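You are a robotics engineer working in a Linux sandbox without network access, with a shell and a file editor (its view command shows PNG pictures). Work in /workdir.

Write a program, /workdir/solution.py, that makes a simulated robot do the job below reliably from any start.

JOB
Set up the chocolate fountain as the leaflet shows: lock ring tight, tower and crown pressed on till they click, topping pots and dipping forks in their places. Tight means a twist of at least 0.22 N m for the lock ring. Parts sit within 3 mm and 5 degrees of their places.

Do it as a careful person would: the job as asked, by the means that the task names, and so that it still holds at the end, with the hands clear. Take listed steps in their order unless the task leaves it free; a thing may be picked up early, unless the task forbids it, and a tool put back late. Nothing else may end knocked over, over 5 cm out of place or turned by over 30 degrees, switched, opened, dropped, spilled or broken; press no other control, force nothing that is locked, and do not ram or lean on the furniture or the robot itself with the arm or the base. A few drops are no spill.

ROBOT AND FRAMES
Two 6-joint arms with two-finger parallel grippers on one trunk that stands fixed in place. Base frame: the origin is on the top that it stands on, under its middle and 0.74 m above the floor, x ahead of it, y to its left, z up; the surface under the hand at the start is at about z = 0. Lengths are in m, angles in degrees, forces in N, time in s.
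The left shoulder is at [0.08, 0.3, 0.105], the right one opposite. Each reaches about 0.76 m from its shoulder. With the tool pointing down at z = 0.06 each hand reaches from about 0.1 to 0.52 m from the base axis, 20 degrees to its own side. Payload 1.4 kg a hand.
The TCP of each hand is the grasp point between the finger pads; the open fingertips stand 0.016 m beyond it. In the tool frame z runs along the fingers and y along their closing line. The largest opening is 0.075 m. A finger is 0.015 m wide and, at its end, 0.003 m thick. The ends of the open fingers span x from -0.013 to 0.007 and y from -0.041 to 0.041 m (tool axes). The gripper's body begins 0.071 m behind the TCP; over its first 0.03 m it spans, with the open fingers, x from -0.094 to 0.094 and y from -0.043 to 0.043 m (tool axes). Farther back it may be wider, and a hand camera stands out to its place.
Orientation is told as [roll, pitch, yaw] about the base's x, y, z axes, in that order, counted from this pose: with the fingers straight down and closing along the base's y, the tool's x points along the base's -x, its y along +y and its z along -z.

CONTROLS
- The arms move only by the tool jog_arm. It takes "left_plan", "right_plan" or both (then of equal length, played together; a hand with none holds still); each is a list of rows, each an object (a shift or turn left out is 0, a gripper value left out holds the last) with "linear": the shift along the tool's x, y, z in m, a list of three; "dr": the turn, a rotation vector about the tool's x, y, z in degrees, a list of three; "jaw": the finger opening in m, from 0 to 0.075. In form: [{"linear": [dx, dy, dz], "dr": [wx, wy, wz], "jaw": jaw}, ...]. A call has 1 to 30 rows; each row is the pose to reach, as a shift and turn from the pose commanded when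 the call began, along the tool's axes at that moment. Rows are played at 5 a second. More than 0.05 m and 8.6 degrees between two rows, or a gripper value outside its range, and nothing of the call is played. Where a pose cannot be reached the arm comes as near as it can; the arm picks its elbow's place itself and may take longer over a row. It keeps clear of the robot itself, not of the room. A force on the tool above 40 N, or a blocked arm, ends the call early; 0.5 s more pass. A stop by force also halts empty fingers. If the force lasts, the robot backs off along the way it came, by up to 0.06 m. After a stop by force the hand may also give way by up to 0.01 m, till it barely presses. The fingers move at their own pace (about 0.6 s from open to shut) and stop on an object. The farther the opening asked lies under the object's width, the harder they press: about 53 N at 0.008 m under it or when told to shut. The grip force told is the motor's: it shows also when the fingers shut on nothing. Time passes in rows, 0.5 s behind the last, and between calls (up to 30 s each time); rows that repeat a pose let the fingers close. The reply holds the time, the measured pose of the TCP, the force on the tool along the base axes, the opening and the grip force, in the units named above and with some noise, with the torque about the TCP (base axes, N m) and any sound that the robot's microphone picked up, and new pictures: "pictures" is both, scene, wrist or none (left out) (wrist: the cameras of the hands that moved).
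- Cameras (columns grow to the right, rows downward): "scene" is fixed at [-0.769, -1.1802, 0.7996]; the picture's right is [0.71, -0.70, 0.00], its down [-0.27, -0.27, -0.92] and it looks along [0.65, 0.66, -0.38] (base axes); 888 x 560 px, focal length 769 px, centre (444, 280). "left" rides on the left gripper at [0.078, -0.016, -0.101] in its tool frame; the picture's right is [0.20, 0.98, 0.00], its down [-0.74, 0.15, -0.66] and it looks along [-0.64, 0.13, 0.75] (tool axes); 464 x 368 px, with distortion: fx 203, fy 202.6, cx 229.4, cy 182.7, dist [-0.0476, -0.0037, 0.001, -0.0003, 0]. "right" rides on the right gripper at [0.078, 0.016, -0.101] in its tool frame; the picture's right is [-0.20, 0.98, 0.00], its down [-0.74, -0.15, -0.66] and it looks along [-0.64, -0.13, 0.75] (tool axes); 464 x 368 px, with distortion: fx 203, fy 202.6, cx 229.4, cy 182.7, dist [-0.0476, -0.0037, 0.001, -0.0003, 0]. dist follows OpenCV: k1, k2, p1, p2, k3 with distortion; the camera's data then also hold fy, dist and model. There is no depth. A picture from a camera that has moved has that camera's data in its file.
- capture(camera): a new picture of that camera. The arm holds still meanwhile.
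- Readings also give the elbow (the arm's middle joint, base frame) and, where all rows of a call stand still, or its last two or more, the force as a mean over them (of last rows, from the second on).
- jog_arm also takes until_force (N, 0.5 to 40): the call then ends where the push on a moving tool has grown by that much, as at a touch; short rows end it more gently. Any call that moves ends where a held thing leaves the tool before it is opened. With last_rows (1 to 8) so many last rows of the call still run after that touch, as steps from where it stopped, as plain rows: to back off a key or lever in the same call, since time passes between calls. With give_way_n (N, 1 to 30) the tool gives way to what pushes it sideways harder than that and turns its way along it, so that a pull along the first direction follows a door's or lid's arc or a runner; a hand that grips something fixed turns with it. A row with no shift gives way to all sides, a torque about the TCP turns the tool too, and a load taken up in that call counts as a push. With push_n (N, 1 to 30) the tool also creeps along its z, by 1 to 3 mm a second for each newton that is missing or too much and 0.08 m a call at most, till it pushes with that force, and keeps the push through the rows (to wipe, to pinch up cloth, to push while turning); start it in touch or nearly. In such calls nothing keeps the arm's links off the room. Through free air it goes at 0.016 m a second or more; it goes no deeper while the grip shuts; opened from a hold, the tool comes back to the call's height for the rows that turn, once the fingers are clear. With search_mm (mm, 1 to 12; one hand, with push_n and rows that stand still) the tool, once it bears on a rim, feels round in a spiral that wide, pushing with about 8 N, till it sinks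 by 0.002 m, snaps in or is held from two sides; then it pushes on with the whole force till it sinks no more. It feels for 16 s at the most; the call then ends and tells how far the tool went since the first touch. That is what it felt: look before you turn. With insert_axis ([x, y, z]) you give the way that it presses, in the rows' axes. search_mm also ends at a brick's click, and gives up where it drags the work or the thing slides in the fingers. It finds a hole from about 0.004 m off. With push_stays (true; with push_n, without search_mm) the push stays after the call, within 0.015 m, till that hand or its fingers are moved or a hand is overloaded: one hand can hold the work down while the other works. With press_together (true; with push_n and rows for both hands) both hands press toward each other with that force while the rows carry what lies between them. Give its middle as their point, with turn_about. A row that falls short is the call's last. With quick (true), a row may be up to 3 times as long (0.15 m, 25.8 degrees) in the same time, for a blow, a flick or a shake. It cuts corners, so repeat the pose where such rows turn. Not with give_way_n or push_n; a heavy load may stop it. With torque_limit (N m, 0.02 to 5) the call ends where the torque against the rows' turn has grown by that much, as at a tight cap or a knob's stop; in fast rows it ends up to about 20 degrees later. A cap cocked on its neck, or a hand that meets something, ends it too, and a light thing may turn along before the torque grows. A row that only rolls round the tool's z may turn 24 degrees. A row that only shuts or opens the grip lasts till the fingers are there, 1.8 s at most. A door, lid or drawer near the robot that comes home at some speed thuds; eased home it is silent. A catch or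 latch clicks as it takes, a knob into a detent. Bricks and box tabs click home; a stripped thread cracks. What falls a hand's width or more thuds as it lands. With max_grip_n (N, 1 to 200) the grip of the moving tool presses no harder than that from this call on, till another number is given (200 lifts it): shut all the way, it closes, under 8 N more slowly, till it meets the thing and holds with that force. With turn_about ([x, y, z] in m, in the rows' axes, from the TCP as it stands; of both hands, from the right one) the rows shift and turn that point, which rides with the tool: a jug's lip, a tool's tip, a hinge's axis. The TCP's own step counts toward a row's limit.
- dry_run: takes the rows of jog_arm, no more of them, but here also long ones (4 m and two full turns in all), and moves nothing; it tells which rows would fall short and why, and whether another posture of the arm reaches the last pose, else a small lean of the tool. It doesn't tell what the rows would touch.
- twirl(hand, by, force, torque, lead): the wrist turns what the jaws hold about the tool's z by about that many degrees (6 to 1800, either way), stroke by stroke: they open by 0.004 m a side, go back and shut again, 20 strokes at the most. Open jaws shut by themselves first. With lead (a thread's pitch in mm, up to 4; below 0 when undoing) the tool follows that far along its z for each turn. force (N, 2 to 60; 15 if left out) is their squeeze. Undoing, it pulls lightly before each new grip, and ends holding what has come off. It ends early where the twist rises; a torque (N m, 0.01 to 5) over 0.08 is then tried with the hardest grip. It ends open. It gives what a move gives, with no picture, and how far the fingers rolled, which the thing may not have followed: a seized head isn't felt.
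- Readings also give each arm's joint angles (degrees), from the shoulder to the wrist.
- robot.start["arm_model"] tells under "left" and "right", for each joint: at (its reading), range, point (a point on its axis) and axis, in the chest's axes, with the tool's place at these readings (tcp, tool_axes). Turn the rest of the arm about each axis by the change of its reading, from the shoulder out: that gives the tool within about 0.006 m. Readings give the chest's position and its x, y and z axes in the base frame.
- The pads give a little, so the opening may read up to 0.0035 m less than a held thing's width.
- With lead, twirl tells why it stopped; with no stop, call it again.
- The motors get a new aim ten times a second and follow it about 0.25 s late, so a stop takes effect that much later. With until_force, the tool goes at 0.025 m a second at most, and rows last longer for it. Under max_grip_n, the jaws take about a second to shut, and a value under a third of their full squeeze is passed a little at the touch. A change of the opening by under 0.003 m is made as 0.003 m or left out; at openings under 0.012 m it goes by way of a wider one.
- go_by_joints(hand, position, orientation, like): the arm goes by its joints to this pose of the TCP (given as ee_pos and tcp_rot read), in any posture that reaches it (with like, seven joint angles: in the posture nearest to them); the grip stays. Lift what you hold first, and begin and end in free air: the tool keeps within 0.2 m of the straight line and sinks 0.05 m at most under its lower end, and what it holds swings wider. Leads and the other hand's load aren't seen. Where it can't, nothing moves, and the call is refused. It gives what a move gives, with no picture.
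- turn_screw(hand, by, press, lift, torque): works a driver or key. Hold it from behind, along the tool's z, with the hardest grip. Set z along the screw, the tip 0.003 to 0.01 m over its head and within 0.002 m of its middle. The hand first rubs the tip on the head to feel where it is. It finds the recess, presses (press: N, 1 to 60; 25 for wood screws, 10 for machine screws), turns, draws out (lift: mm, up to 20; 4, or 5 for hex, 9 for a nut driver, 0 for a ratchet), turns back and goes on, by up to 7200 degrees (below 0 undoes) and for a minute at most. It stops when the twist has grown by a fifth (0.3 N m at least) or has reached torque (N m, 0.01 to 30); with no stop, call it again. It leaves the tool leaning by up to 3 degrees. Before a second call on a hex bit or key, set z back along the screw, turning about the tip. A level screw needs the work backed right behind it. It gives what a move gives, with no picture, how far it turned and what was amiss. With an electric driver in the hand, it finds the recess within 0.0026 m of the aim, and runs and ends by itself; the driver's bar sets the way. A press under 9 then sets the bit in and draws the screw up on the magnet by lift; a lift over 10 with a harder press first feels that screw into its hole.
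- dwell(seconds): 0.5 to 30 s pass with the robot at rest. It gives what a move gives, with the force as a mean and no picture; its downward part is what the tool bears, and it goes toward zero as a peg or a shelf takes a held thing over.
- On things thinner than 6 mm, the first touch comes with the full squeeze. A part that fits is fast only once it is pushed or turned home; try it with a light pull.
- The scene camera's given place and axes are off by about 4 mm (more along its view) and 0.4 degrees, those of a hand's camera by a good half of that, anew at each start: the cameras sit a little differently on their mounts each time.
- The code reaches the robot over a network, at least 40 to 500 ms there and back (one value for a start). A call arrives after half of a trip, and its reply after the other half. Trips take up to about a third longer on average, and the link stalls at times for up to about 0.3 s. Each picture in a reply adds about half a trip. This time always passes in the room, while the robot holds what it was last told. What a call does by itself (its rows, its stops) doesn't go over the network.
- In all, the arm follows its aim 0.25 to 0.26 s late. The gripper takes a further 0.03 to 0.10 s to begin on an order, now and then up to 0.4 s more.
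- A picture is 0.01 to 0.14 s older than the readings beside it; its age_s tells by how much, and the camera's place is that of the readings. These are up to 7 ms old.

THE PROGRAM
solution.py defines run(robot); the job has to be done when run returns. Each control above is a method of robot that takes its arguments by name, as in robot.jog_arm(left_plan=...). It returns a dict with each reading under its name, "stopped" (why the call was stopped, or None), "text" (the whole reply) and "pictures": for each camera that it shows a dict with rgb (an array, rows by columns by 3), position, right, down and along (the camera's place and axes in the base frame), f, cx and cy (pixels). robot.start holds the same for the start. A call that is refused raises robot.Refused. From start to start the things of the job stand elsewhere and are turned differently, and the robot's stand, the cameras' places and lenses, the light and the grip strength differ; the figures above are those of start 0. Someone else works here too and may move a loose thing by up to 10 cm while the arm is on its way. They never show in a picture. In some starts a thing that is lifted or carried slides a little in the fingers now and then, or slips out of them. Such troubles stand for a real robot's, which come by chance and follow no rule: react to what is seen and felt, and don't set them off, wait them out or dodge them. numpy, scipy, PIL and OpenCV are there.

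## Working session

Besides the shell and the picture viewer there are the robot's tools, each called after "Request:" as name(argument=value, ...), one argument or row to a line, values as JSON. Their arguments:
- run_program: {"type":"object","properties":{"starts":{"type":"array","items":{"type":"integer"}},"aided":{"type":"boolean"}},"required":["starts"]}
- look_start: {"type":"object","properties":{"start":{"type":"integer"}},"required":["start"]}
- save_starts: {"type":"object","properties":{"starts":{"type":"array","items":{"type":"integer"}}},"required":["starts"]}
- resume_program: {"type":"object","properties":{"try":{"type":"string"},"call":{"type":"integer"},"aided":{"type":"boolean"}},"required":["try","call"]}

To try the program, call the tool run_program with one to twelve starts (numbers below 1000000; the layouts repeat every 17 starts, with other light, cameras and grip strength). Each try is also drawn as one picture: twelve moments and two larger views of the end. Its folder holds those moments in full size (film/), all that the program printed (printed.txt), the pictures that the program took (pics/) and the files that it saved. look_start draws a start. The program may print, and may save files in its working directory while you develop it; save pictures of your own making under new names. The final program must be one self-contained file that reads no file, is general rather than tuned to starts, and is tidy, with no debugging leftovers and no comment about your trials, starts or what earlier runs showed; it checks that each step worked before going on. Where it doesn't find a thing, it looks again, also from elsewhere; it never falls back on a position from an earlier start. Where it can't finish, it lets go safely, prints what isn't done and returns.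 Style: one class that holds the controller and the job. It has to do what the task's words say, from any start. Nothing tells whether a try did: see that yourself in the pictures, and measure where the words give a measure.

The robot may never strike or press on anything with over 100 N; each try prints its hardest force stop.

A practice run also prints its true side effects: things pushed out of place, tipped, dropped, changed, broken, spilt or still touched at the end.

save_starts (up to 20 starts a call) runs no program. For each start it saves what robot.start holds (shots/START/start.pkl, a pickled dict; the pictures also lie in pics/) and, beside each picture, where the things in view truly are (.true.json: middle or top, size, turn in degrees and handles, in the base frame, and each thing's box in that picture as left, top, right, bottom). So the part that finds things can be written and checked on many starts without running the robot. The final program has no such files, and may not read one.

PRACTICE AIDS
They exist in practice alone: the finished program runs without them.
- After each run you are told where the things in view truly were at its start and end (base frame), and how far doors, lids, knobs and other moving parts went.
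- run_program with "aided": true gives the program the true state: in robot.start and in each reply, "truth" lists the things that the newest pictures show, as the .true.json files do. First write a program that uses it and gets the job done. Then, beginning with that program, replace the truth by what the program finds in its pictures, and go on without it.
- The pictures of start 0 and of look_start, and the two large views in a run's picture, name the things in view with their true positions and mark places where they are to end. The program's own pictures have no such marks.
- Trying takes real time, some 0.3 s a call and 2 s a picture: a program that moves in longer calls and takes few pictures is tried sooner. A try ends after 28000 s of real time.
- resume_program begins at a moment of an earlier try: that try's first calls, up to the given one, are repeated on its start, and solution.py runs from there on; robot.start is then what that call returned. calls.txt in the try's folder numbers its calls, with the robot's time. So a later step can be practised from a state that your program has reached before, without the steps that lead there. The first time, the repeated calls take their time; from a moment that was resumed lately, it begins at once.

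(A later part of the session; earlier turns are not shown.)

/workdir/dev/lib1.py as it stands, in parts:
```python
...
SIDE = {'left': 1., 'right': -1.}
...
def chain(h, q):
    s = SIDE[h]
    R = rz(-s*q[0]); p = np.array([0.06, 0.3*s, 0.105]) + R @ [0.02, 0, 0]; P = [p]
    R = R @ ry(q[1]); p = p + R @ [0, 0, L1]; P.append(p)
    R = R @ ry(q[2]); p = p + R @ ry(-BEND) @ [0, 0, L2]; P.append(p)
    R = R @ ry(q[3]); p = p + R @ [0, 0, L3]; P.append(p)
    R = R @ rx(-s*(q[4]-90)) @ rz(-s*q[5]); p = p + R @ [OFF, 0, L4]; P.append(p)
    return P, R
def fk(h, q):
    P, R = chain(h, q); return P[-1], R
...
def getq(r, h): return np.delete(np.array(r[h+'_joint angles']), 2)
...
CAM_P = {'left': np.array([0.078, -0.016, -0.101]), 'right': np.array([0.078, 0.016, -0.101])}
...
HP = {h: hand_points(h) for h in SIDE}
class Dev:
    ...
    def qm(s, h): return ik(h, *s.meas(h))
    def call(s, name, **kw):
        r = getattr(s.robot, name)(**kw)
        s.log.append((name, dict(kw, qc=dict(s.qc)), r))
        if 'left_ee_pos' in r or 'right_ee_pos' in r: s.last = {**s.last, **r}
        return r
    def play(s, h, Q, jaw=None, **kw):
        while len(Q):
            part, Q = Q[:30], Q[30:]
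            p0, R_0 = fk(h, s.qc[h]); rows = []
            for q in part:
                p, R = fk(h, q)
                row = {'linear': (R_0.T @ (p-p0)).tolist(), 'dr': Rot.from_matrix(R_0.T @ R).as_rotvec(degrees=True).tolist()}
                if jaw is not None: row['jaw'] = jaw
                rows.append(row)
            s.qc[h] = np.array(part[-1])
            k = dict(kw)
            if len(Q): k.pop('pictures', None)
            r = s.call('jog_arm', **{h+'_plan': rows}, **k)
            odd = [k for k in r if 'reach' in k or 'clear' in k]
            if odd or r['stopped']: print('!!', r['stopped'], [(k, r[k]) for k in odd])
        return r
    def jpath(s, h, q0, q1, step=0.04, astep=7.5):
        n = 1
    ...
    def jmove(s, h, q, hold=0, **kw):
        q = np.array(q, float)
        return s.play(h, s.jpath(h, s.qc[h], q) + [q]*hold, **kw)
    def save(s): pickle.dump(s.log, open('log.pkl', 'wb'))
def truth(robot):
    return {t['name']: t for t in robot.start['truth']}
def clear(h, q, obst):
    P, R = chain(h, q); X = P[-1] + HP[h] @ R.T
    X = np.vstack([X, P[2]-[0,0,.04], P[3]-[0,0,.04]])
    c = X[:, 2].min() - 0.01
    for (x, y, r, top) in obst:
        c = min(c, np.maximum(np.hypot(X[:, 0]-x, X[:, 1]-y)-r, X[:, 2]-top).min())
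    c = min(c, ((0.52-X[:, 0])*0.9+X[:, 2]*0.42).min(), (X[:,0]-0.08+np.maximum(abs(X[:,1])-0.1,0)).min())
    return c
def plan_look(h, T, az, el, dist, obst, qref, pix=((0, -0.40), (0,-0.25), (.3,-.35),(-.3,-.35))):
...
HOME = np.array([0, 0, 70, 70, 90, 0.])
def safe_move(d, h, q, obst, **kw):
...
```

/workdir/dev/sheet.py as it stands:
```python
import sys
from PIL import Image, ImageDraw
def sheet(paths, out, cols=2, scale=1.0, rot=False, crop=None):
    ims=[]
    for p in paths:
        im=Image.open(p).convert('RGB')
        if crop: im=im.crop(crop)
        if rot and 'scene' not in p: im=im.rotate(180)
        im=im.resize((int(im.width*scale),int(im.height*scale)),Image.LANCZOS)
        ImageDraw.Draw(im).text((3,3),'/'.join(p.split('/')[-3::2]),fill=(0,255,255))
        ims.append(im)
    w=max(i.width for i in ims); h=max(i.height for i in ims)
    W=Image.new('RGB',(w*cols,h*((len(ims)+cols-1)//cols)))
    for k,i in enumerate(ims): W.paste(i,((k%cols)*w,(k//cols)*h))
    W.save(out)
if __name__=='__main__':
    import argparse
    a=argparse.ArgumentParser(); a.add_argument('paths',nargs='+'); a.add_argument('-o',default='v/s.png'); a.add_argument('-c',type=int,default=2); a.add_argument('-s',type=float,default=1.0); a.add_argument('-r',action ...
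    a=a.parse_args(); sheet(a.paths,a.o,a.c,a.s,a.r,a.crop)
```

View /workdir/v/a.png

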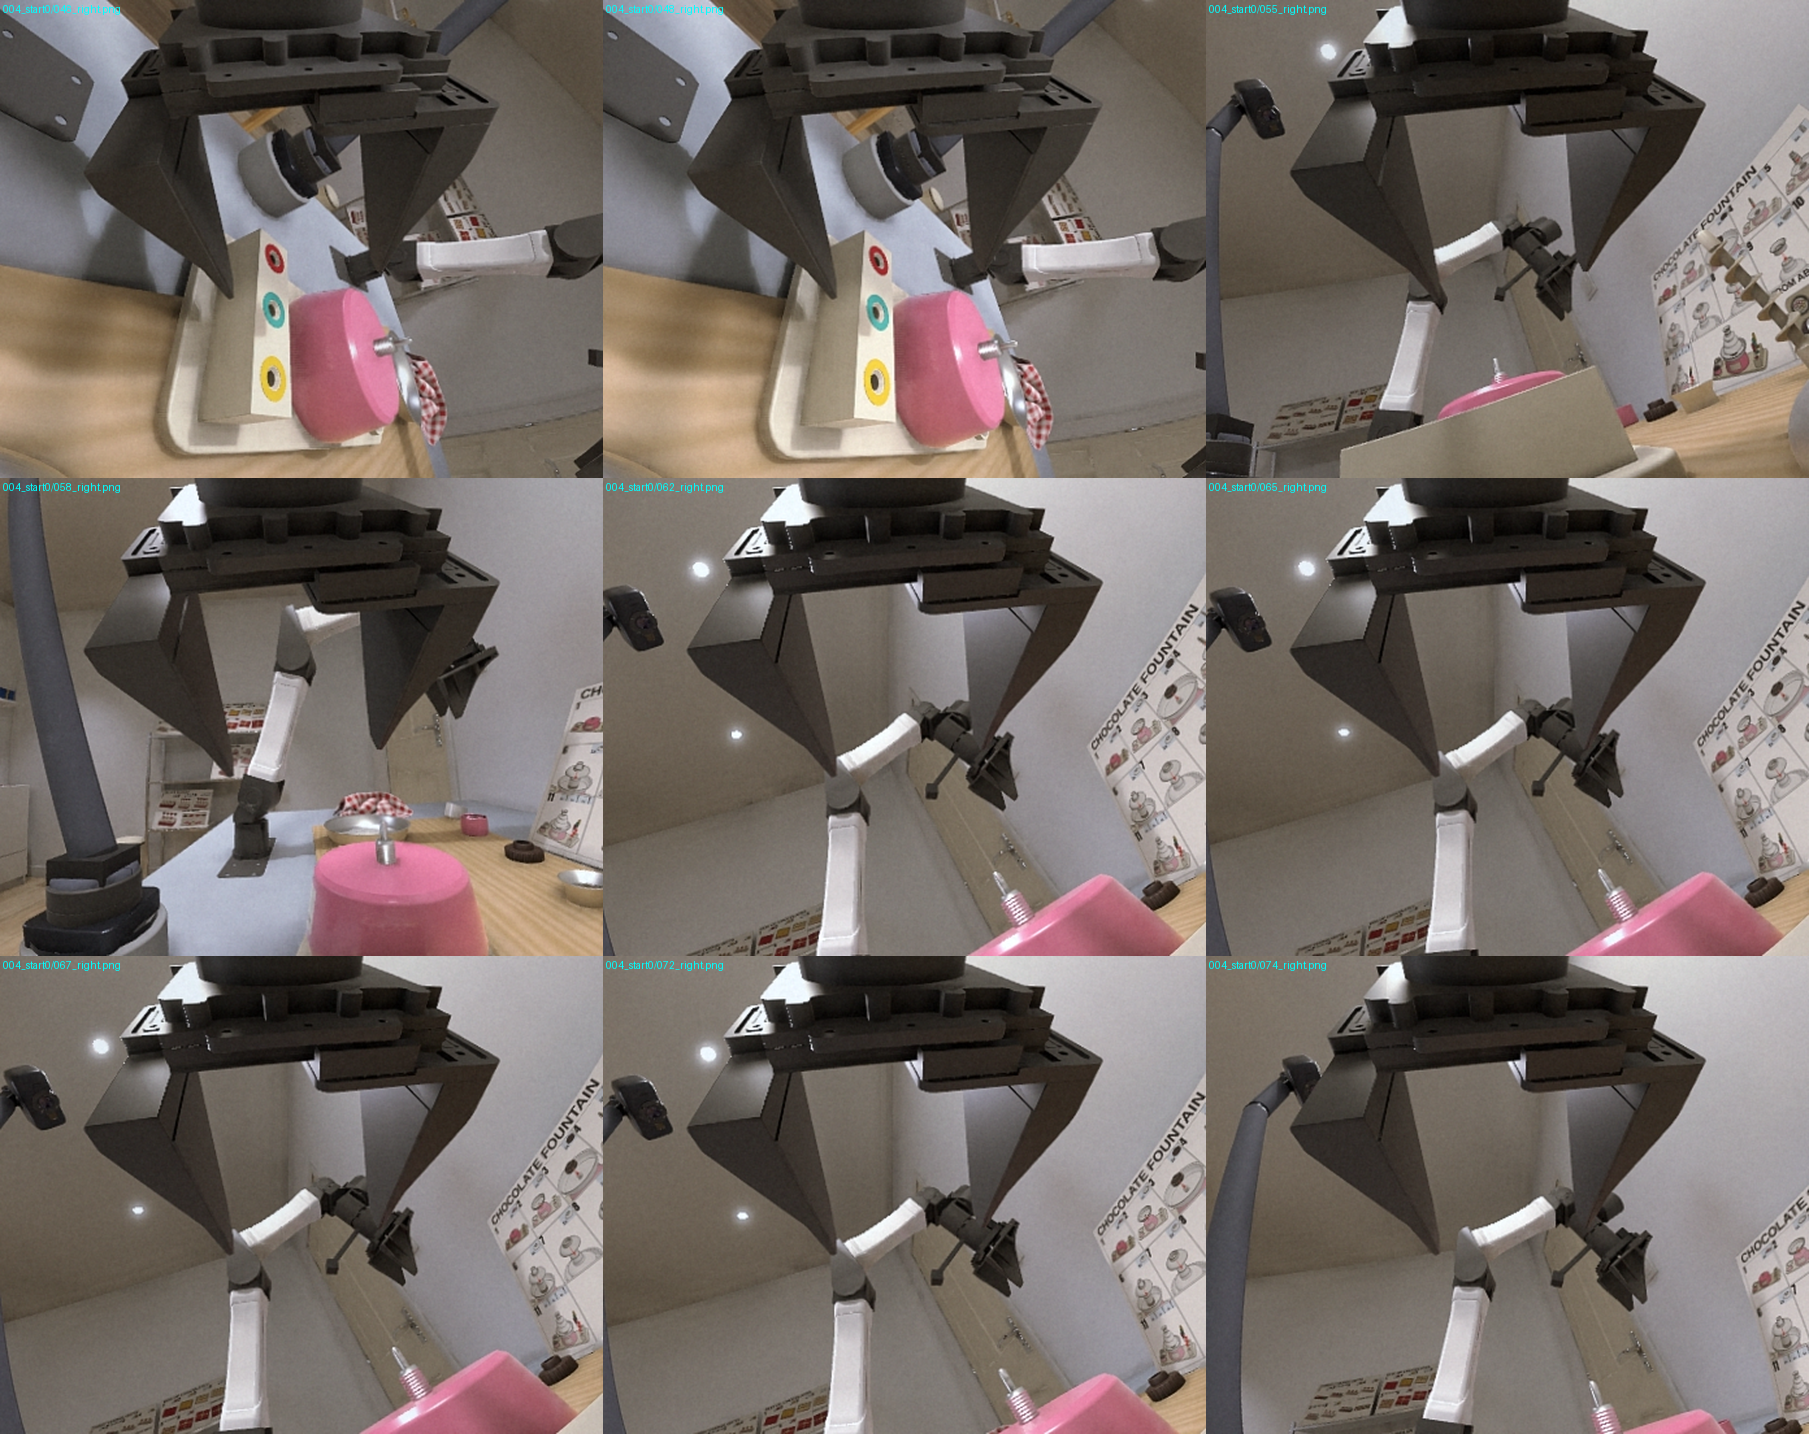

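```bash
cd /workdir; cat > dev/t1.py <<'EOF'
import pickle,sys; sys.path.insert(0,'dev')
from lib1 import *
for i,(n,kw,r) in enumerate(pickle.load(open('runs/004_start0/log.pkl','rb'))):
    for k in r:
        if 'reach' in k and 'body' in r[k]:
            h=k.split()[0]; q=getq(r,h); P,R=chain(h,q)
            print(i,h,q,'tcp',P[-1],'cam',P[-1]+R@CAM_P[h],'elbow',P[1], r[k])
    if i==17: print(r['text'])
EOF
python3 dev/t1.py
cat dev/lib1.py > solution.py; cat >> solution.py <<'EOF'
def run(robot):
    d = Dev(robot); rng = np.random.default_rng(0); out = []
    for h in SIDE: d.jmove(h, HOME)
    h = 'left'; t0 = time.time()
    q0 = d.qc[h]; p0, R_0 = fk(h, q0)
    for i in range(260):
        while True:
            q = rng.uniform([-40,-60,80,-20,30,-110],[100,30,165,86,150,110]); p, R = fk(h, q)
            X = p + HP[h] @ R.T
            if X[:,2].min() > 0.02 and R[2,2] < 0.1 and p[0] > 0.03 and p[0] < 0.3: break
        rows = []
        for t in np.linspace(0, 1, 31)[1:]:
            p, R = fk(h, q0+(q-q0)*t)
            rows.append({'linear': (R_0.T @ (p-p0)).tolist(), 'dr': Rot.from_matrix(R_0.T @ R).as_rotvec(degrees=True).tolist()})
        try:
            r = robot.dry_run(left_plan=rows)
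        except robot.Refused as e:
            print('ref', e); continue
        out.append((q0, q, r['text']))
        if i < 6: print(q, r)
    print(time.time()-t0)
    pickle.dump(out, open('dry.pkl', 'wb'))
EOF
```

```text
17 left [ 25.7 -29.7 135.1  55.9 119.1   6.4] tcp [0.25 0.29 0.1 ] cam [0.13 0.27 0.15] elbow [-0.04  0.35  0.33] row 2 (row 2: the arm would meet the robot's body; short by 0.004 m and 4.0 degrees)
time_s: 29.4
left_ee_pos: [0.2475, 0.2948, 0.1032]
left_tcp_rot: [27.0, -21.8, -19.6]
left_force: [1.3, 0.3, -1.6]
left_moment: [-0.04, 0.0, -0.01]
left_finger_gap: 0.075
left_gripper_force: 0.0
left_joint angles: [25.7, -29.7, 0.0, 135.1, 55.9, 119.1, 6.4]
left_elbow: [-0.0399, 0.348, 0.3339]
left hand out of reach, approached as far as the arm can: row 2 (row 2: the arm would meet the robot's body; short by 0.004 m and 4.0 degrees)
right_ee_pos: [0.4109, -0.2999, 0.2965]
right_tcp_rot: [-0.1, -39.9, 0.1]
right_force: [0.9, 0.4, -0.6]
right_moment: [0.01, -0.01, -0.02]
right_finger_gap: 0.075
right_gripper_force: 0.0
right_joint angles: [0.1, 0.2, 0.0, 69.8, 70.1, 90.1, 0.0]
right_elbow: [0.081, -0.3, 0.369]
left joints allow a turn about the tool's z of: [120.0, -120.0]
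chest position: [-0.0001, 0.0001, 0.1049]
chest axes: [[1.0, 0.0, 0.0], [0.0, 1.0, 0.0], [0.0, 0.0, 1.0]]
32 right [ 27.4 -45.1 142.3  43.1  56.6 -25.6] tcp [ 0.2  -0.14  0.12] cam [ 0.14 -0.26  0.13] elbow [-0.09 -0.38  0.29] row 6 (row 6: the arm would meet the robot's body; short by 0.006 m and 8.0 degrees)
35 right [  43.5  -77.2  167.6   37.    65.9 -117.1] tcp [ 0.19 -0.13  0.09] cam [ 0.24 -0.24  0.14] elbow [-0.11 -0.46  0.16] row 16 (row 16: the arm would meet the robot's body; short by 0.002 m and 4.0 degrees)
```

Request:
run_program(
  starts=[0],
  aided=true,
)

```text
start 0: the program ran to its end; ended at 97 s after 262 calls; force stops 0; side effects: none; picture: runs/005_start0/film.png
truly, at the start (base frame, m): fountain base middle [0.227, 0.022, 0.06], turned -105.0 degrees; fountain basin middle [0.277, 0.324, 0.023], turned 47.0 degrees; auger middle [0.41, -0.105, 0.07], turned -90.0 degrees; large tier middle [0.295, -0.225, 0.023], turned -90.0 degrees; medium tier middle [0.34, -0.346, 0.022], turned -90.0 degrees; small tier middle [0.405, -0.267, 0.021], turned -90.0 degrees; pink topping pot middle [0.483, 0.308, 0.024], turned -54.0 degrees; white topping pot middle [0.523, 0.441, 0.022], turned 40.0 degrees; red dipping fork middle [0.482, -0.372, 0.066], turned -90.0 degrees; teal dipping fork middle [0.482, -0.288, 0.066], turned -90.0 degrees; yellow dipping fork middle [0.482, -0.33, 0.066], turned -90.0 degrees; lock ring middle [0.47, 0.173, 0.019], turned -101.0 degrees; fountain tower middle [0.458, -0.152, 0.029], turned 97.0 degrees; fountain crown middle [0.438, 0.049, 0.019], turned 37.0 degrees; fork holder middle [0.482, -0.33, 0.023], turned 0.0 degrees; pink t-shirt middle [0.316, -0.529, 0.032], its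 own corners (two of the hem, then the upper outer ends) [[0.32, -0.608, 0.001], [0.312, -0.536, 0.001], [0.414, -0.48, 0.001], [0.239, -0.584, 0.001]], the middle of its top edge [0.338, -0.445, 0.005], 20% lying open
truly, at the end (base frame, m): fountain base middle [0.227, 0.022, 0.06], turned -105.0 degrees; fountain basin middle [0.277, 0.324, 0.023], turned 47.0 degrees; auger middle [0.41, -0.105, 0.07], turned -90.0 degrees; large tier middle [0.295, -0.225, 0.023], turned -90.0 degrees; medium tier middle [0.34, -0.346, 0.022], turned -90.0 degrees; small tier middle [0.405, -0.267, 0.021], turned -90.0 degrees; pink topping pot middle [0.483, 0.308, 0.024], turned -54.0 degrees; white topping pot middle [0.523, 0.441, 0.022], turned 40.0 degrees; red dipping fork middle [0.482, -0.372, 0.066], turned -90.0 degrees; teal dipping fork middle [0.482, -0.288, 0.066], turned -90.0 degrees; yellow dipping fork middle [0.482, -0.33, 0.066], turned -90.0 degrees; lock ring middle [0.47, 0.173, 0.019], turned -101.0 degrees; fountain tower middle [0.458, -0.152, 0.029], turned 97.0 degrees; fountain crown middle [0.438, 0.049, 0.019], turned 37.0 degrees; fork holder middle [0.482, -0.33, 0.023], turned 0.0 degrees; pink t-shirt middle [0.316, -0.529, 0.032], its own corners (two of the hem, then the upper outer ends) [[0.32, -0.608, 0.001], [0.312, -0.536, 0.001], [0.414, -0.48, 0.001], [0.239, -0.584, 0.001]], the middle of its top edge [0.338, -0.445, 0.005], 20% lying open
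 'size': [0.32, 0.144, 0.103], 'yaw': -105.0, 'tilt': 0, 'foot_top_z': [0.008, 0.111]}, {'name': 'fountain basin', 'centre': [0.277, 0.324, 0.023], 'size': [0.16, 0.16, 0.03], 'yaw': 47.0, 'tilt': 0, 'foot_top_z': [0.008, 0.038]}, {'name': 'auger', 'centre': [0.41, -0.105, 0.07], 'size': [0.024, 0.024, 0.124], 'yaw': -90.0, 'tilt': 0, 'foot_top_z': [0.008, 0.132]}, {'name': 'large tier', 'centre': [0.295, -0.225, 0.023], 'size': [0.116, 0.116, 0.029], 'yaw': -90.0, 'tilt': 0, 'foot_top_z': [0.008, 0.037]}, {'name': 'medium tier', 'centre': [0.34, -0.346, 0.022], 'size': [0.094, 0.094, 0.027], 'yaw': -90.0, 'tilt': 0, 'foot_top_z': [0.008, 0.035]}, {'name': 'small tier', 'centre': [0.405, -0.267, 0.021], 'size': [0.072, 0.072, 0.025], 'yaw': -90.0, 'tilt': 0, 'foot_top_z': [0.008, 0.033]}, {'name': 'pink topping pot', 'centre': [0.483, 0.308, 0.024], 'size': [0.047, 0.047, 0.032], 'yaw': -54.0, 'tilt': 0, 'foot_top_z': [0.008, 0.04]}, {'name': 'white topping pot', 'centre': [0.523, 0.441, 0.022], 'size': [0.047, 0.047, 0.032], 'yaw': 40.0, 'tilt': 18, 'foot_top_z': [-0.004, 0.048]}, {'name': 'red dipping fork', 'centre': [0.482, -0.372, 0.066], 'size': [0.012, 0.012, 0.105], 'yaw': -90.0, 'tilt': 0, 'foot_top_z': [0.013, 0.118]}, {'name': 'teal dipping fork', 'centre': [0.482, -0.288, 0.066], 'size': [0.012, 0.012, 0.105], 'yaw': -90.0, 'tilt': 0, 'foot_top_z': [0.013, 0.118]}, {'name': 'yellow dipping fork', 'centre': [0.482, -0.33, 0.066], 'size': [0.012, 0.012, 0.105], 'yaw': -90.0, 'tilt': 0, 'foot_top_z': [0.013, 0.118]}, {'name': 'lock ring', 'centre': [0.47, 0.173, 0.019], 'size': [0.047, 0.047, 0.022], 'yaw': -101.0, 'tilt': 0, 'foot_top_z': [0.008, 0.03]}, {'name': 'fountain tower', 'centre': [0.458, -0.152, 0.029], 'size': [0.046, 0.046, 0.12], 'yaw': 97.0, 'tilt':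 95, 'foot_top_z': [0.001, 0.057]}, {'name': 'fountain crown', 'centre': [0.438, 0.049, 0.019], 'size': [0.05, 0.05, 0.021], 'yaw': 37.0, 'tilt': 0, 'foot_top_z': [0.008, 0.029]}, {'name': 'fork holder', 'centre': [0.482, -0.33, 0.023], 'size': [0.04, 0.12, 0.03], 'yaw': 0.0, 'tilt': 0, 'foot_top_z': [0.008, 0.038]}, {'name': 'pink t-shirt', 'centre': [0.316, -0.529, 0.032], 'corners': [[0.216, -0.6, 0.004], [0.265, -0.63, 0.004], [0.433, -0.482, 0.008], [0.36, -0.43, 0.002]], 'top_z': 0.111, 'own_corners': [[0.32, -0.608, 0.001], [0.312, -0.536, 0.001], [0.414, -0.48, 0.001], [0.239, -0.584, 0.001]], 'lies_open': 0.2, 'neck': [0.338, -0.445, 0.005]}], 'pictures': {}}
128.81363987922668
```

```bash
cd /workdir; cat > dev/t1.py <<'EOF'
import pickle,sys,re; sys.path.insert(0,'dev')
from lib1 import *
out=pickle.load(open('runs/005_start0/dry.pkl','rb'))
from collections import Counter
print(Counter(re.sub(r'[\d.]+','#',t)[:170] for _,_,t in out).most_common(8))
def seg(X,a,b):
    t=np.clip((X-a)@(b-a)/((b-a)@(b-a)),0,1); return np.linalg.norm(X-a-t[:,None]*(b-a),axis=1)
def feats(q):
    P,R=chain('left',q); X=P[-1]+HP['left']@R.T; cam=(P[-1]+R@CAM_P['left'])[None]
    b0,b1=np.array([.06,.3,0]),np.array([.06,.3,.1]); m0,m1=np.array([0.05,0,0]),np.array([-0.12,0,0.55])
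    return np.array([seg(cam,b0,b1)[0],seg(cam,P[0],P[1])[0],seg(cam,P[1],P[2])[0],seg(X[:38],b0,b1).min(),seg(X[:38],P[0],P[1]).min(),seg(cam,m0,m1)[0],seg(X,m0,m1).min()])*1000
OK=[]
for q0,q,t in out:
    m=re.search(r'row (\d+)',t)
    k=int(m.group(1)) if m else 31
    for j in range(1,k): OK.append(feats(q0+(q-q0)*j/30))
    if m:
        qq=q0+(q-q0)*k/30
        print(qq.round(0), feats(qq).round(0), fk('left',qq)[0], t[t.find('row '):][:70])
print(np.percentile(OK,[0,0.1,1],axis=0))
EOF
python3 dev/t1.py | head -70
```

```text
[('every row is in reach', 223), ("left hand would fall short: row # (row #: the arm would meet the robot's body; short by # m and # degrees; no clear posture reaches the last pose from here; it does with ", 8), ("left hand would fall short: row #, #, #, # (row #: the arm would meet the robot's body; short by # m and # degrees; no clear posture reaches the last pose from here; it d", 5), ("left hand would fall short: row #, # (row #: the arm would meet the robot's body; short by # m and # degrees; no clear posture reaches the last pose from here)", 3), ("left hand would fall short: row #, #, #, #, #, #, # (row #: the arm would meet the robot's body; short by # m and # degrees; no clear posture reaches the last pose from h", 3), ("left hand would fall short: row #, #, #, # (row #: the arm would meet the robot's body; short by # m and # degrees; no clear posture reaches the last pose from here)", 3), ('left hand would fall short: row # (row #: joint # at its end (# is at the shoulder); short by # m and # degrees; another posture of the arm reaches the last pose)', 2), ("left hand would fall short: row #, # (row #: the arm would meet the robot's body; short by # m and # degrees; no clear posture reaches the last pose from here; it does wi",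 2)]
[  45.    6.  126.   79.  128. -109.] [310. 270. 147. 137. 109. 396. 180.] [0.29 0.26 0.09] row 30 (row 30: joint 6 at its end (1 is at the shoulder); short by 0.
[ 83.  13. 137.  82. 141.  55.] [ 65.  46. 194. 113.  90. 238.  73.] [0.18 0.24 0.07] row 30 (row 30: the arm would meet the robot's body; short by 0.008 m 
[ 82. -17. 158.  61. 140. -82.] [190. 166. 131.  48.  43. 293. 147.] [0.23 0.24 0.07] row 30 (row 30: the arm would meet the robot's body; short by 0.004 m 
[ 99.  10. 121.  25. 135. -91.] [338. 281. 137. 295. 260. 153.   3.] [ 0.15 -0.07  0.1 ] row 30 (row 30: the arm would meet the robot's body; short by 0.014 m 
[-20. -31. 138.  75.  72. -56.] [ 97.  81. 179.  67.  49. 385. 294.] [0.16 0.32 0.07] row 29, 30 (row 29: the arm would meet the robot's body; short by 0.00
[  75.   -7.  121.    7.   39. -106.] [447. 420. 212. 317. 284. 232.  60.] [ 0.07 -0.14  0.23] row 30 (row 30: joint 4 at its end (1 is at the shoulder); short by 0.
[ 77.  19.  86. -16.  66. -21.] [523. 418. 188. 520. 371. 271. 197.] [ 0.15 -0.29  0.31] row 29, 30 (row 29: the arm would meet the other arm; short by 0.023 m
[-17. -47. 135.  71. 132.   2.] [ 87.  54. 149. 112.  95. 334. 310.] [0.12 0.43 0.15] row 27, 28, 29, 30 (row 27: the arm would meet the robot's body; short
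[ 78.   4. 143.  78. 120. -69.] [198. 162. 147.  66.  53. 289.  94.] [0.19 0.25 0.07] row 25, 26, 27, 28, 29, 30 (row 25: the arm would meet the robot's bod
[ 26. -31. 142.  70.  69. -76.] [121. 107. 199.  74.  53. 371. 203.] [0.16 0.23 0.05] row 30 (row 30: the arm would meet the robot's body; short by 0.012 m 
[-26. -37. 146.  69.  77.  67.] [175. 162. 173.  76.  55. 290. 272.] [0.19 0.28 0.07] row 29, 30 (row 29: the arm would meet the robot's body; short by 0.01
[ 50. -24. 149.  68. 128. -78.] [198. 174. 144.  71.  55. 385. 165.] [0.23 0.31 0.09] row 27, 28, 29, 30 (row 27: the arm would meet the robot's body; short
[ 66. -23. 141.  77. 119. -18.] [113.  60. 130.  65.  46. 332. 151.] [0.17 0.28 0.09] row 24, 25, 26, 27, 28, 29, 30 (row 24: the arm would meet the robot's
[-35.   7. 147.  82.  34.  69.] [240. 197. 122.  63.  43. 415. 260.] [0.23 0.22 0.11] row 30 (row 30: the arm would meet the robot's body; short by 0.001 m 
[-24. -17. 141.  78. 132. 104.] [150. 136. 208.  78.  58. 363. 340.] [0.12 0.41 0.06] row 30 (row 30: the arm would meet the robot's body; short by 0.013 m 
[-16.  11. 130.  80.  75. -15.] [121.  51. 133.  70.  84. 353. 270.] [0.15 0.29 0.06] row 28, 29, 30 (row 28: the arm would meet the robot's body; short by 
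[ 85.  23.  79.  -1. 109. -54.] [500. 370. 173. 519. 375. 272. 155.] [ 0.2  -0.28  0.29] row 26, 27, 28, 29, 30 (row 26: the arm would meet the other arm; shor
[ 75. -16. 148.  -0.  49. -56.] [252. 238. 203. 223. 204. 129.   6.] [ 0.06 -0.03  0.07] row 29, 30 (row 29: the arm would meet the robot's body; short by 0.02
[ 80.   4.  93.  -8.  51. -20.] [471. 400. 187. 467. 353. 194. 139.] [ 0.05 -0.21  0.36] row 30 (row 30: the arm would meet the other arm; short by 0.021 m and
[ 34. -47. 145.  62. 118.  35.] [ 69.  55. 193.  94.  78. 244. 219.] [0.19 0.28 0.08] row 30 (row 30: the arm would meet the robot's body; short by 0.008 m 
[ -8. -50. 142.  82.  50.  71.] [228. 201. 141.  66.  48. 232. 187.] [0.15 0.17 0.15] row 27, 28, 29, 30 (row 27: the arm would meet the robot's body; short
[ 40.   9. 128.  85. 101. -18.] [147.  64. 118.  53.  42. 310. 202.] [0.15 0.28 0.08] row 30 (row 30: the arm would meet the robot's body; short by 0.005 m 
[ 32.  15. 133.  84.  73.   3.] [140.  61. 121.  35.  41. 250. 185.] [0.08 0.23 0.07] row 26, 27, 28, 29, 30 (row 26: the arm would meet the robot's body; s
[ 37. -25. 137.  83. 117.  81.] [138. 121. 203.  60.  43. 190. 162.] [0.15 0.27 0.08] row 27, 28, 29, 30 (row 27: the arm would meet the robot's body; short
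[ 79. -15. 141.  14.  71. -26.] [193. 175. 189. 223. 203. 141.   7.] [ 0.09 -0.01  0.06] row 30 (row 30: the arm would meet the robot's body; short by 0.009 m 
[-19. -30. 145.  78. 137. -93.] [237. 209. 135.  63.  48. 488. 318.] [0.11 0.48 0.13] row 26, 27, 28, 29, 30 (row 26: the arm would meet the robot's body; s
[ 26. -38. 142.  74. 103. -55.] [142. 121. 159.  74.  59. 403. 242.] [0.18 0.32 0.09] row 27, 28, 29, 30 (row 27: the arm would meet the robot's body; short
[ 82.  12.  97. -19. 149. 108.] [605. 455. 210. 450. 319. 299. 131.] [ 0.26 -0.2   0.35] row 30 (row 30: the arm would meet the other arm; short by 0.005 m and
[ -6. -36. 143.  65.  83.  50.] [147. 134. 176.  76.  57. 238. 209.] [0.18 0.26 0.07] row 29, 30 (row 29: the arm would meet the robot's body; short by 0.00
[-19. -12. 132.  81.  76. -17.] [111.  43. 133.  80.  74. 335. 278.] [0.15 0.3  0.08] row 22, 23, 24, 25, 26, 27, 28, 29, 30 (row 22: the arm would meet the
[ 79.  -5. 140.  -2.  60. -20.] [237. 224. 188. 261. 242.  88.  11.] [ 0.06 -0.06  0.05] row 29, 30 (row 29: the arm would meet the robot's body; short by 0.02
[ 29. -17. 131.  80. 120.  11.] [104.  48. 143. 102.  84. 297. 273.] [0.18 0.32 0.11] row 23, 24, 25, 26, 27, 28, 29, 30 (row 23: the arm would meet the rob
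[ 36. -47. 134.  79. 114.  19.] [ 83.  47. 152.  93.  73. 285. 253.] [0.16 0.29 0.12] row 27, 28, 29, 30 (row 27: the arm would meet the robot's body; short
[ 18. -31. 140.  81.  98.  22.] [ 96.  58. 148.  57.  46. 256. 232.] [0.12 0.29 0.08] row 27, 28, 29, 30 (row 27: the arm would meet the robot's body; short
[ 31. -41. 142.  53.  84. -29.] [ 77.  61. 181. 116.  97. 325. 225.] [0.21 0.22 0.08] row 27, 28, 29, 30 (row 27: the arm would meet the robot's body; short
[  4. -41. 137.  62.  43. -17.] [ 86.  64. 164. 149. 130. 280. 206.] [0.19 0.18 0.14] row 24, 25, 26, 27, 28, 29, 30 (row 24: the arm would meet the robot's
[ -1. -24. 146.  79.  50.  28.] [166. 115. 122.  70.  49. 230. 174.] [0.11 0.18 0.11] row 24, 25, 26, 27, 28, 29, 30 (row 24: the arm would meet the robot's
[[ 75.4   52.31 101.45  48.06  39.98  39.55   3.59]
 [ 93.58  61.22 110.36  69.8   54.8   66.58  18.88]
 [120.49  84.78 122.92  99.83  84.15 140.1   74.06]]
```

```bash
cd /workdir; python3 - <<'EOF'
s=open('dev/lib1.py').read()
s=s.replace("""            if odd or r['stopped']: print('!!', r['stopped'], [(k, r[k]) for k in odd])
""","""            if odd or r['stopped']:
                print('!!', r['stopped'], [(k, r[k]) for k in odd]); s.qc[h] = s.qm(h); return r
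""")
s=s.replace("""    c = X[:, 2].min() - 0.01
""","""    c = X[:, 2].min() - 0.01
    cam = (P[-1] + R @ CAM_P[h])[None]; b0 = np.array([.06, .3*SIDE[h], 0]); b1 = b0+[0, 0, .1]
    c = min(c, seg(cam, b0, b1)[0]-.08, seg(cam, P[0], P[1])[0]-.06, seg(X[:38], b0, b1).min()-.07, seg(X[:38], P[0], P[1]).min()-.055, seg(X, np.array([.05, 0, 0]), np.array([-.12, 0, .55])).min()-.05)
""")
s=s.replace("def clear(h","""def seg(X,a,b):
    t=np.clip((X-a)@(b-a)/((b-a)@(b-a)),0,1); return np.linalg.norm(X-a-t[:,None]*(b-a),axis=1)
def clear(h""")
s=s.replace(", (X[:,0]-0.08+np.maximum(abs(X[:,1])-0.1,0)).min())",")").replace("((0.52-X[:, 0])*0.9+X[:, 2]*0.42).min()","np.maximum((0.545-X[:, 0])*0.87+X[:, 2]*0.5, abs(X[:,1]-.03)-.2).min()")
open('dev/lib1.py','w').write(s)
EOF
cat dev/lib1.py > solution.py; cat >> solution.py <<'EOF'
def run(robot):
    d = Dev(robot); T = truth(robot)
    obst = [(t['centre'][0], t['centre'][1], max(t['size'][:2])/2 if 'base' not in n else 0.07, t['foot_top_z'][1]) for n, t in T.items() if 'size' in t and 'board' not in n and 'holder' not in n]
    obst += [(.316,-.529,.12,.11), (.458,-.152,.07,.06), (.19,-.11,.07,.06), (.26,.14,.07,.03)]
    for h in SIDE: d.jmove(h, HOME)
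    def look(h, tag, P, az, el, dist):
        for daz, de, dd in [(0,0,0),(25,0,0),(-25,0,0),(0,0,.02),(50,0,0.02),(-50,0,0.02),(0,8,0.02),(0,-8,0.03),(0,8,.04),(0,0,.06),(40,0,.06),(-40,0,.06),(0,15,.08)]:
            q = plan_look(h, P, az+daz, min(el+de,89), dist+dd, obst, d.qc[h])
            if q is not None: break
        else: return print('no look', tag, az, el, dist)
        if safe_move(d, h, q, obst) is None: return
        d.call('capture', camera=h); print(len(d.log)-1, h, tag, az+daz, el+de, round(dist+dd,2))
    c = lambda n: np.array(T[n]['centre'])
    B = c('fountain base')
    for n in ['lock ring', 'fountain crown', 'pink topping pot', 'white topping pot']:
        for el, dist in [(80,.11),(45,.11),(20,.11)]: look('left', n, c(n), 150, el, dist)
    safe_move(d, 'left', HOME, obst)
    for el, dist in [(85,.14),(45,.14)]: look('right', 'block', [.195,-.10,.04], -80, el, dist)
    for n in ['large tier', 'medium tier', 'small tier']:
        for el, dist in [(80,.14),(45,.14),(22,.14)]: look('right', n, c(n), 190, el, dist)
    for az, el, dist in [(200,80,.18),(200,40,.16),(200,15,.16)]: look('right', 'auger', c('auger'), az, el, dist)
    look('right', 'augertop', c('auger')+[0,0,.06], 200, 50, .1)
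    for az, el, dist in [(200,80,.14),(210,40,.14),(260,35,.14)]: look('right', 'tower', c('fountain tower'), az, el, dist)
    for az, el, dist in [(180,70,.16),(180,20,.15)]: look('right', 'fork', c('yellow dipping fork'), az, el, dist)
    d.save()
EOF
```

```text
(no output)
```

Request:
run_program(
  starts=[0],
  aided=true,
)

```text
start 0: the program ran to its end; ended at 133 s after 67 calls; force stops 0; side effects: none; picture: runs/006_start0/film.png
truly, at the start (base frame, m): fountain base middle [0.227, 0.022, 0.06], turned -105.0 degrees; fountain basin middle [0.277, 0.324, 0.023], turned 47.0 degrees; auger middle [0.41, -0.105, 0.07], turned -90.0 degrees; large tier middle [0.295, -0.225, 0.023], turned -90.0 degrees; medium tier middle [0.34, -0.346, 0.022], turned -90.0 degrees; small tier middle [0.405, -0.267, 0.021], turned -90.0 degrees; pink topping pot middle [0.483, 0.308, 0.024], turned -54.0 degrees; white topping pot middle [0.523, 0.441, 0.022], turned 40.0 degrees; red dipping fork middle [0.482, -0.372, 0.066], turned -90.0 degrees; teal dipping fork middle [0.482, -0.288, 0.066], turned -90.0 degrees; yellow dipping fork middle [0.482, -0.33, 0.066], turned -90.0 degrees; lock ring middle [0.47, 0.173, 0.019], turned -101.0 degrees; fountain tower middle [0.458, -0.152, 0.029], turned 97.0 degrees; fountain crown middle [0.438, 0.049, 0.019], turned 37.0 degrees; fork holder middle [0.482, -0.33, 0.023], turned 0.0 degrees; pink t-shirt middle [0.316, -0.529, 0.032], its own corners (two of the hem, then the upper outer ends) [[0.32, -0.608, 0.001], [0.312, -0.536, 0.001], [0.414, -0.48, 0.001], [0.239, -0.584, 0.001]], the middle of its top edge [0.338, -0.445, 0.005], 20% lying open
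truly, at the end (base frame, m): fountain base middle [0.227, 0.022, 0.06], turned -105.0 degrees; fountain basin middle [0.277, 0.324, 0.023], turned 47.0 degrees; auger middle [0.41, -0.105, 0.07], turned -90.0 degrees; large tier middle [0.295, -0.225, 0.023], turned -90.0 degrees; medium tier middle [0.34, -0.346, 0.022], turned -90.0 degrees; small tier middle [0.405, -0.267, 0.021], turned -90.0 degrees; pink topping pot middle [0.483, 0.308, 0.024], turned -54.0 degrees; white topping pot middle [0.523, 0.441, 0.022], turned 40.0 degrees; red dipping fork middle [0.482, -0.372, 0.066], turned -90.0 degrees; teal dipping fork middle [0.482, -0.288, 0.066], turned -90.0 degrees; yellow dipping fork middle [0.482, -0.33, 0.066], turned -90.0 degrees; lock ring middle [0.47, 0.173, 0.019], turned -101.0 degrees; fountain tower middle [0.458, -0.152, 0.029], turned 97.0 degrees; fountain crown middle [0.438, 0.049, 0.019], turned 37.0 degrees; fork holder middle [0.482, -0.33, 0.023], turned 0.0 degrees; pink t-shirt middle [0.316, -0.529, 0.032], its own corners (two of the hem, then the upper outer ends) [[0.32, -0.608, 0.001], [0.312, -0.536, 0.001], [0.414, -0.48, 0.001], [0.239, -0.584, 0.001]], the middle of its top edge [0.338, -0.445, 0.005], 20% lying open
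4 left lock ring 150 80 0.17
6 left lock ring 150 45 0.13
8 left lock ring 150 20 0.11
10 left fountain crown 150 80 0.17
12 left fountain crown 150 37 0.14
14 left fountain crown 125 20 0.11
16 left pink topping pot 150 72 0.14
18 left pink topping pot 150 45 0.13
20 left pink topping pot 150 20 0.11
22 left white topping pot 150 72 0.14
24 left white topping pot 150 53 0.15
26 left white topping pot 125 20 0.11
29 right block -80 85 0.2
31 right block -80 37 0.17
33 right large tier 190 72 0.17
35 right large tier 190 45 0.16
37 right large tier 190 22 0.16
39 right medium tier 190 72 0.17
41 right medium tier 190 45 0.16
43 right medium tier 140 22 0.16
45 right small tier 190 80 0.2
47 right small tier 190 45 0.16
49 right small tier 190 22 0.16
51 right auger 200 80 0.18
53 right auger 200 40 0.16
55 right auger 200 15 0.16
57 right augertop 200 50 0.1
59 right tower 200 80 0.2
61 right tower 210 40 0.2
63 right tower 260 35 0.2
65 right fork 180 70 0.16
67 right fork 130 20 0.17
```

```bash
cd /workdir; R=$(ls -d runs/* | tail -1); python3 dev/sheet.py $(ls $R/pics/*_left.png | tail -n +2) -s 1.0 -r -o v/a.png -c 4;  python3 dev/sheet.py $(ls $R/pics/*_right.png | tail -n +2) -s 1.0 -r -o v/b.png -c 4
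```

```text
(no output)
```

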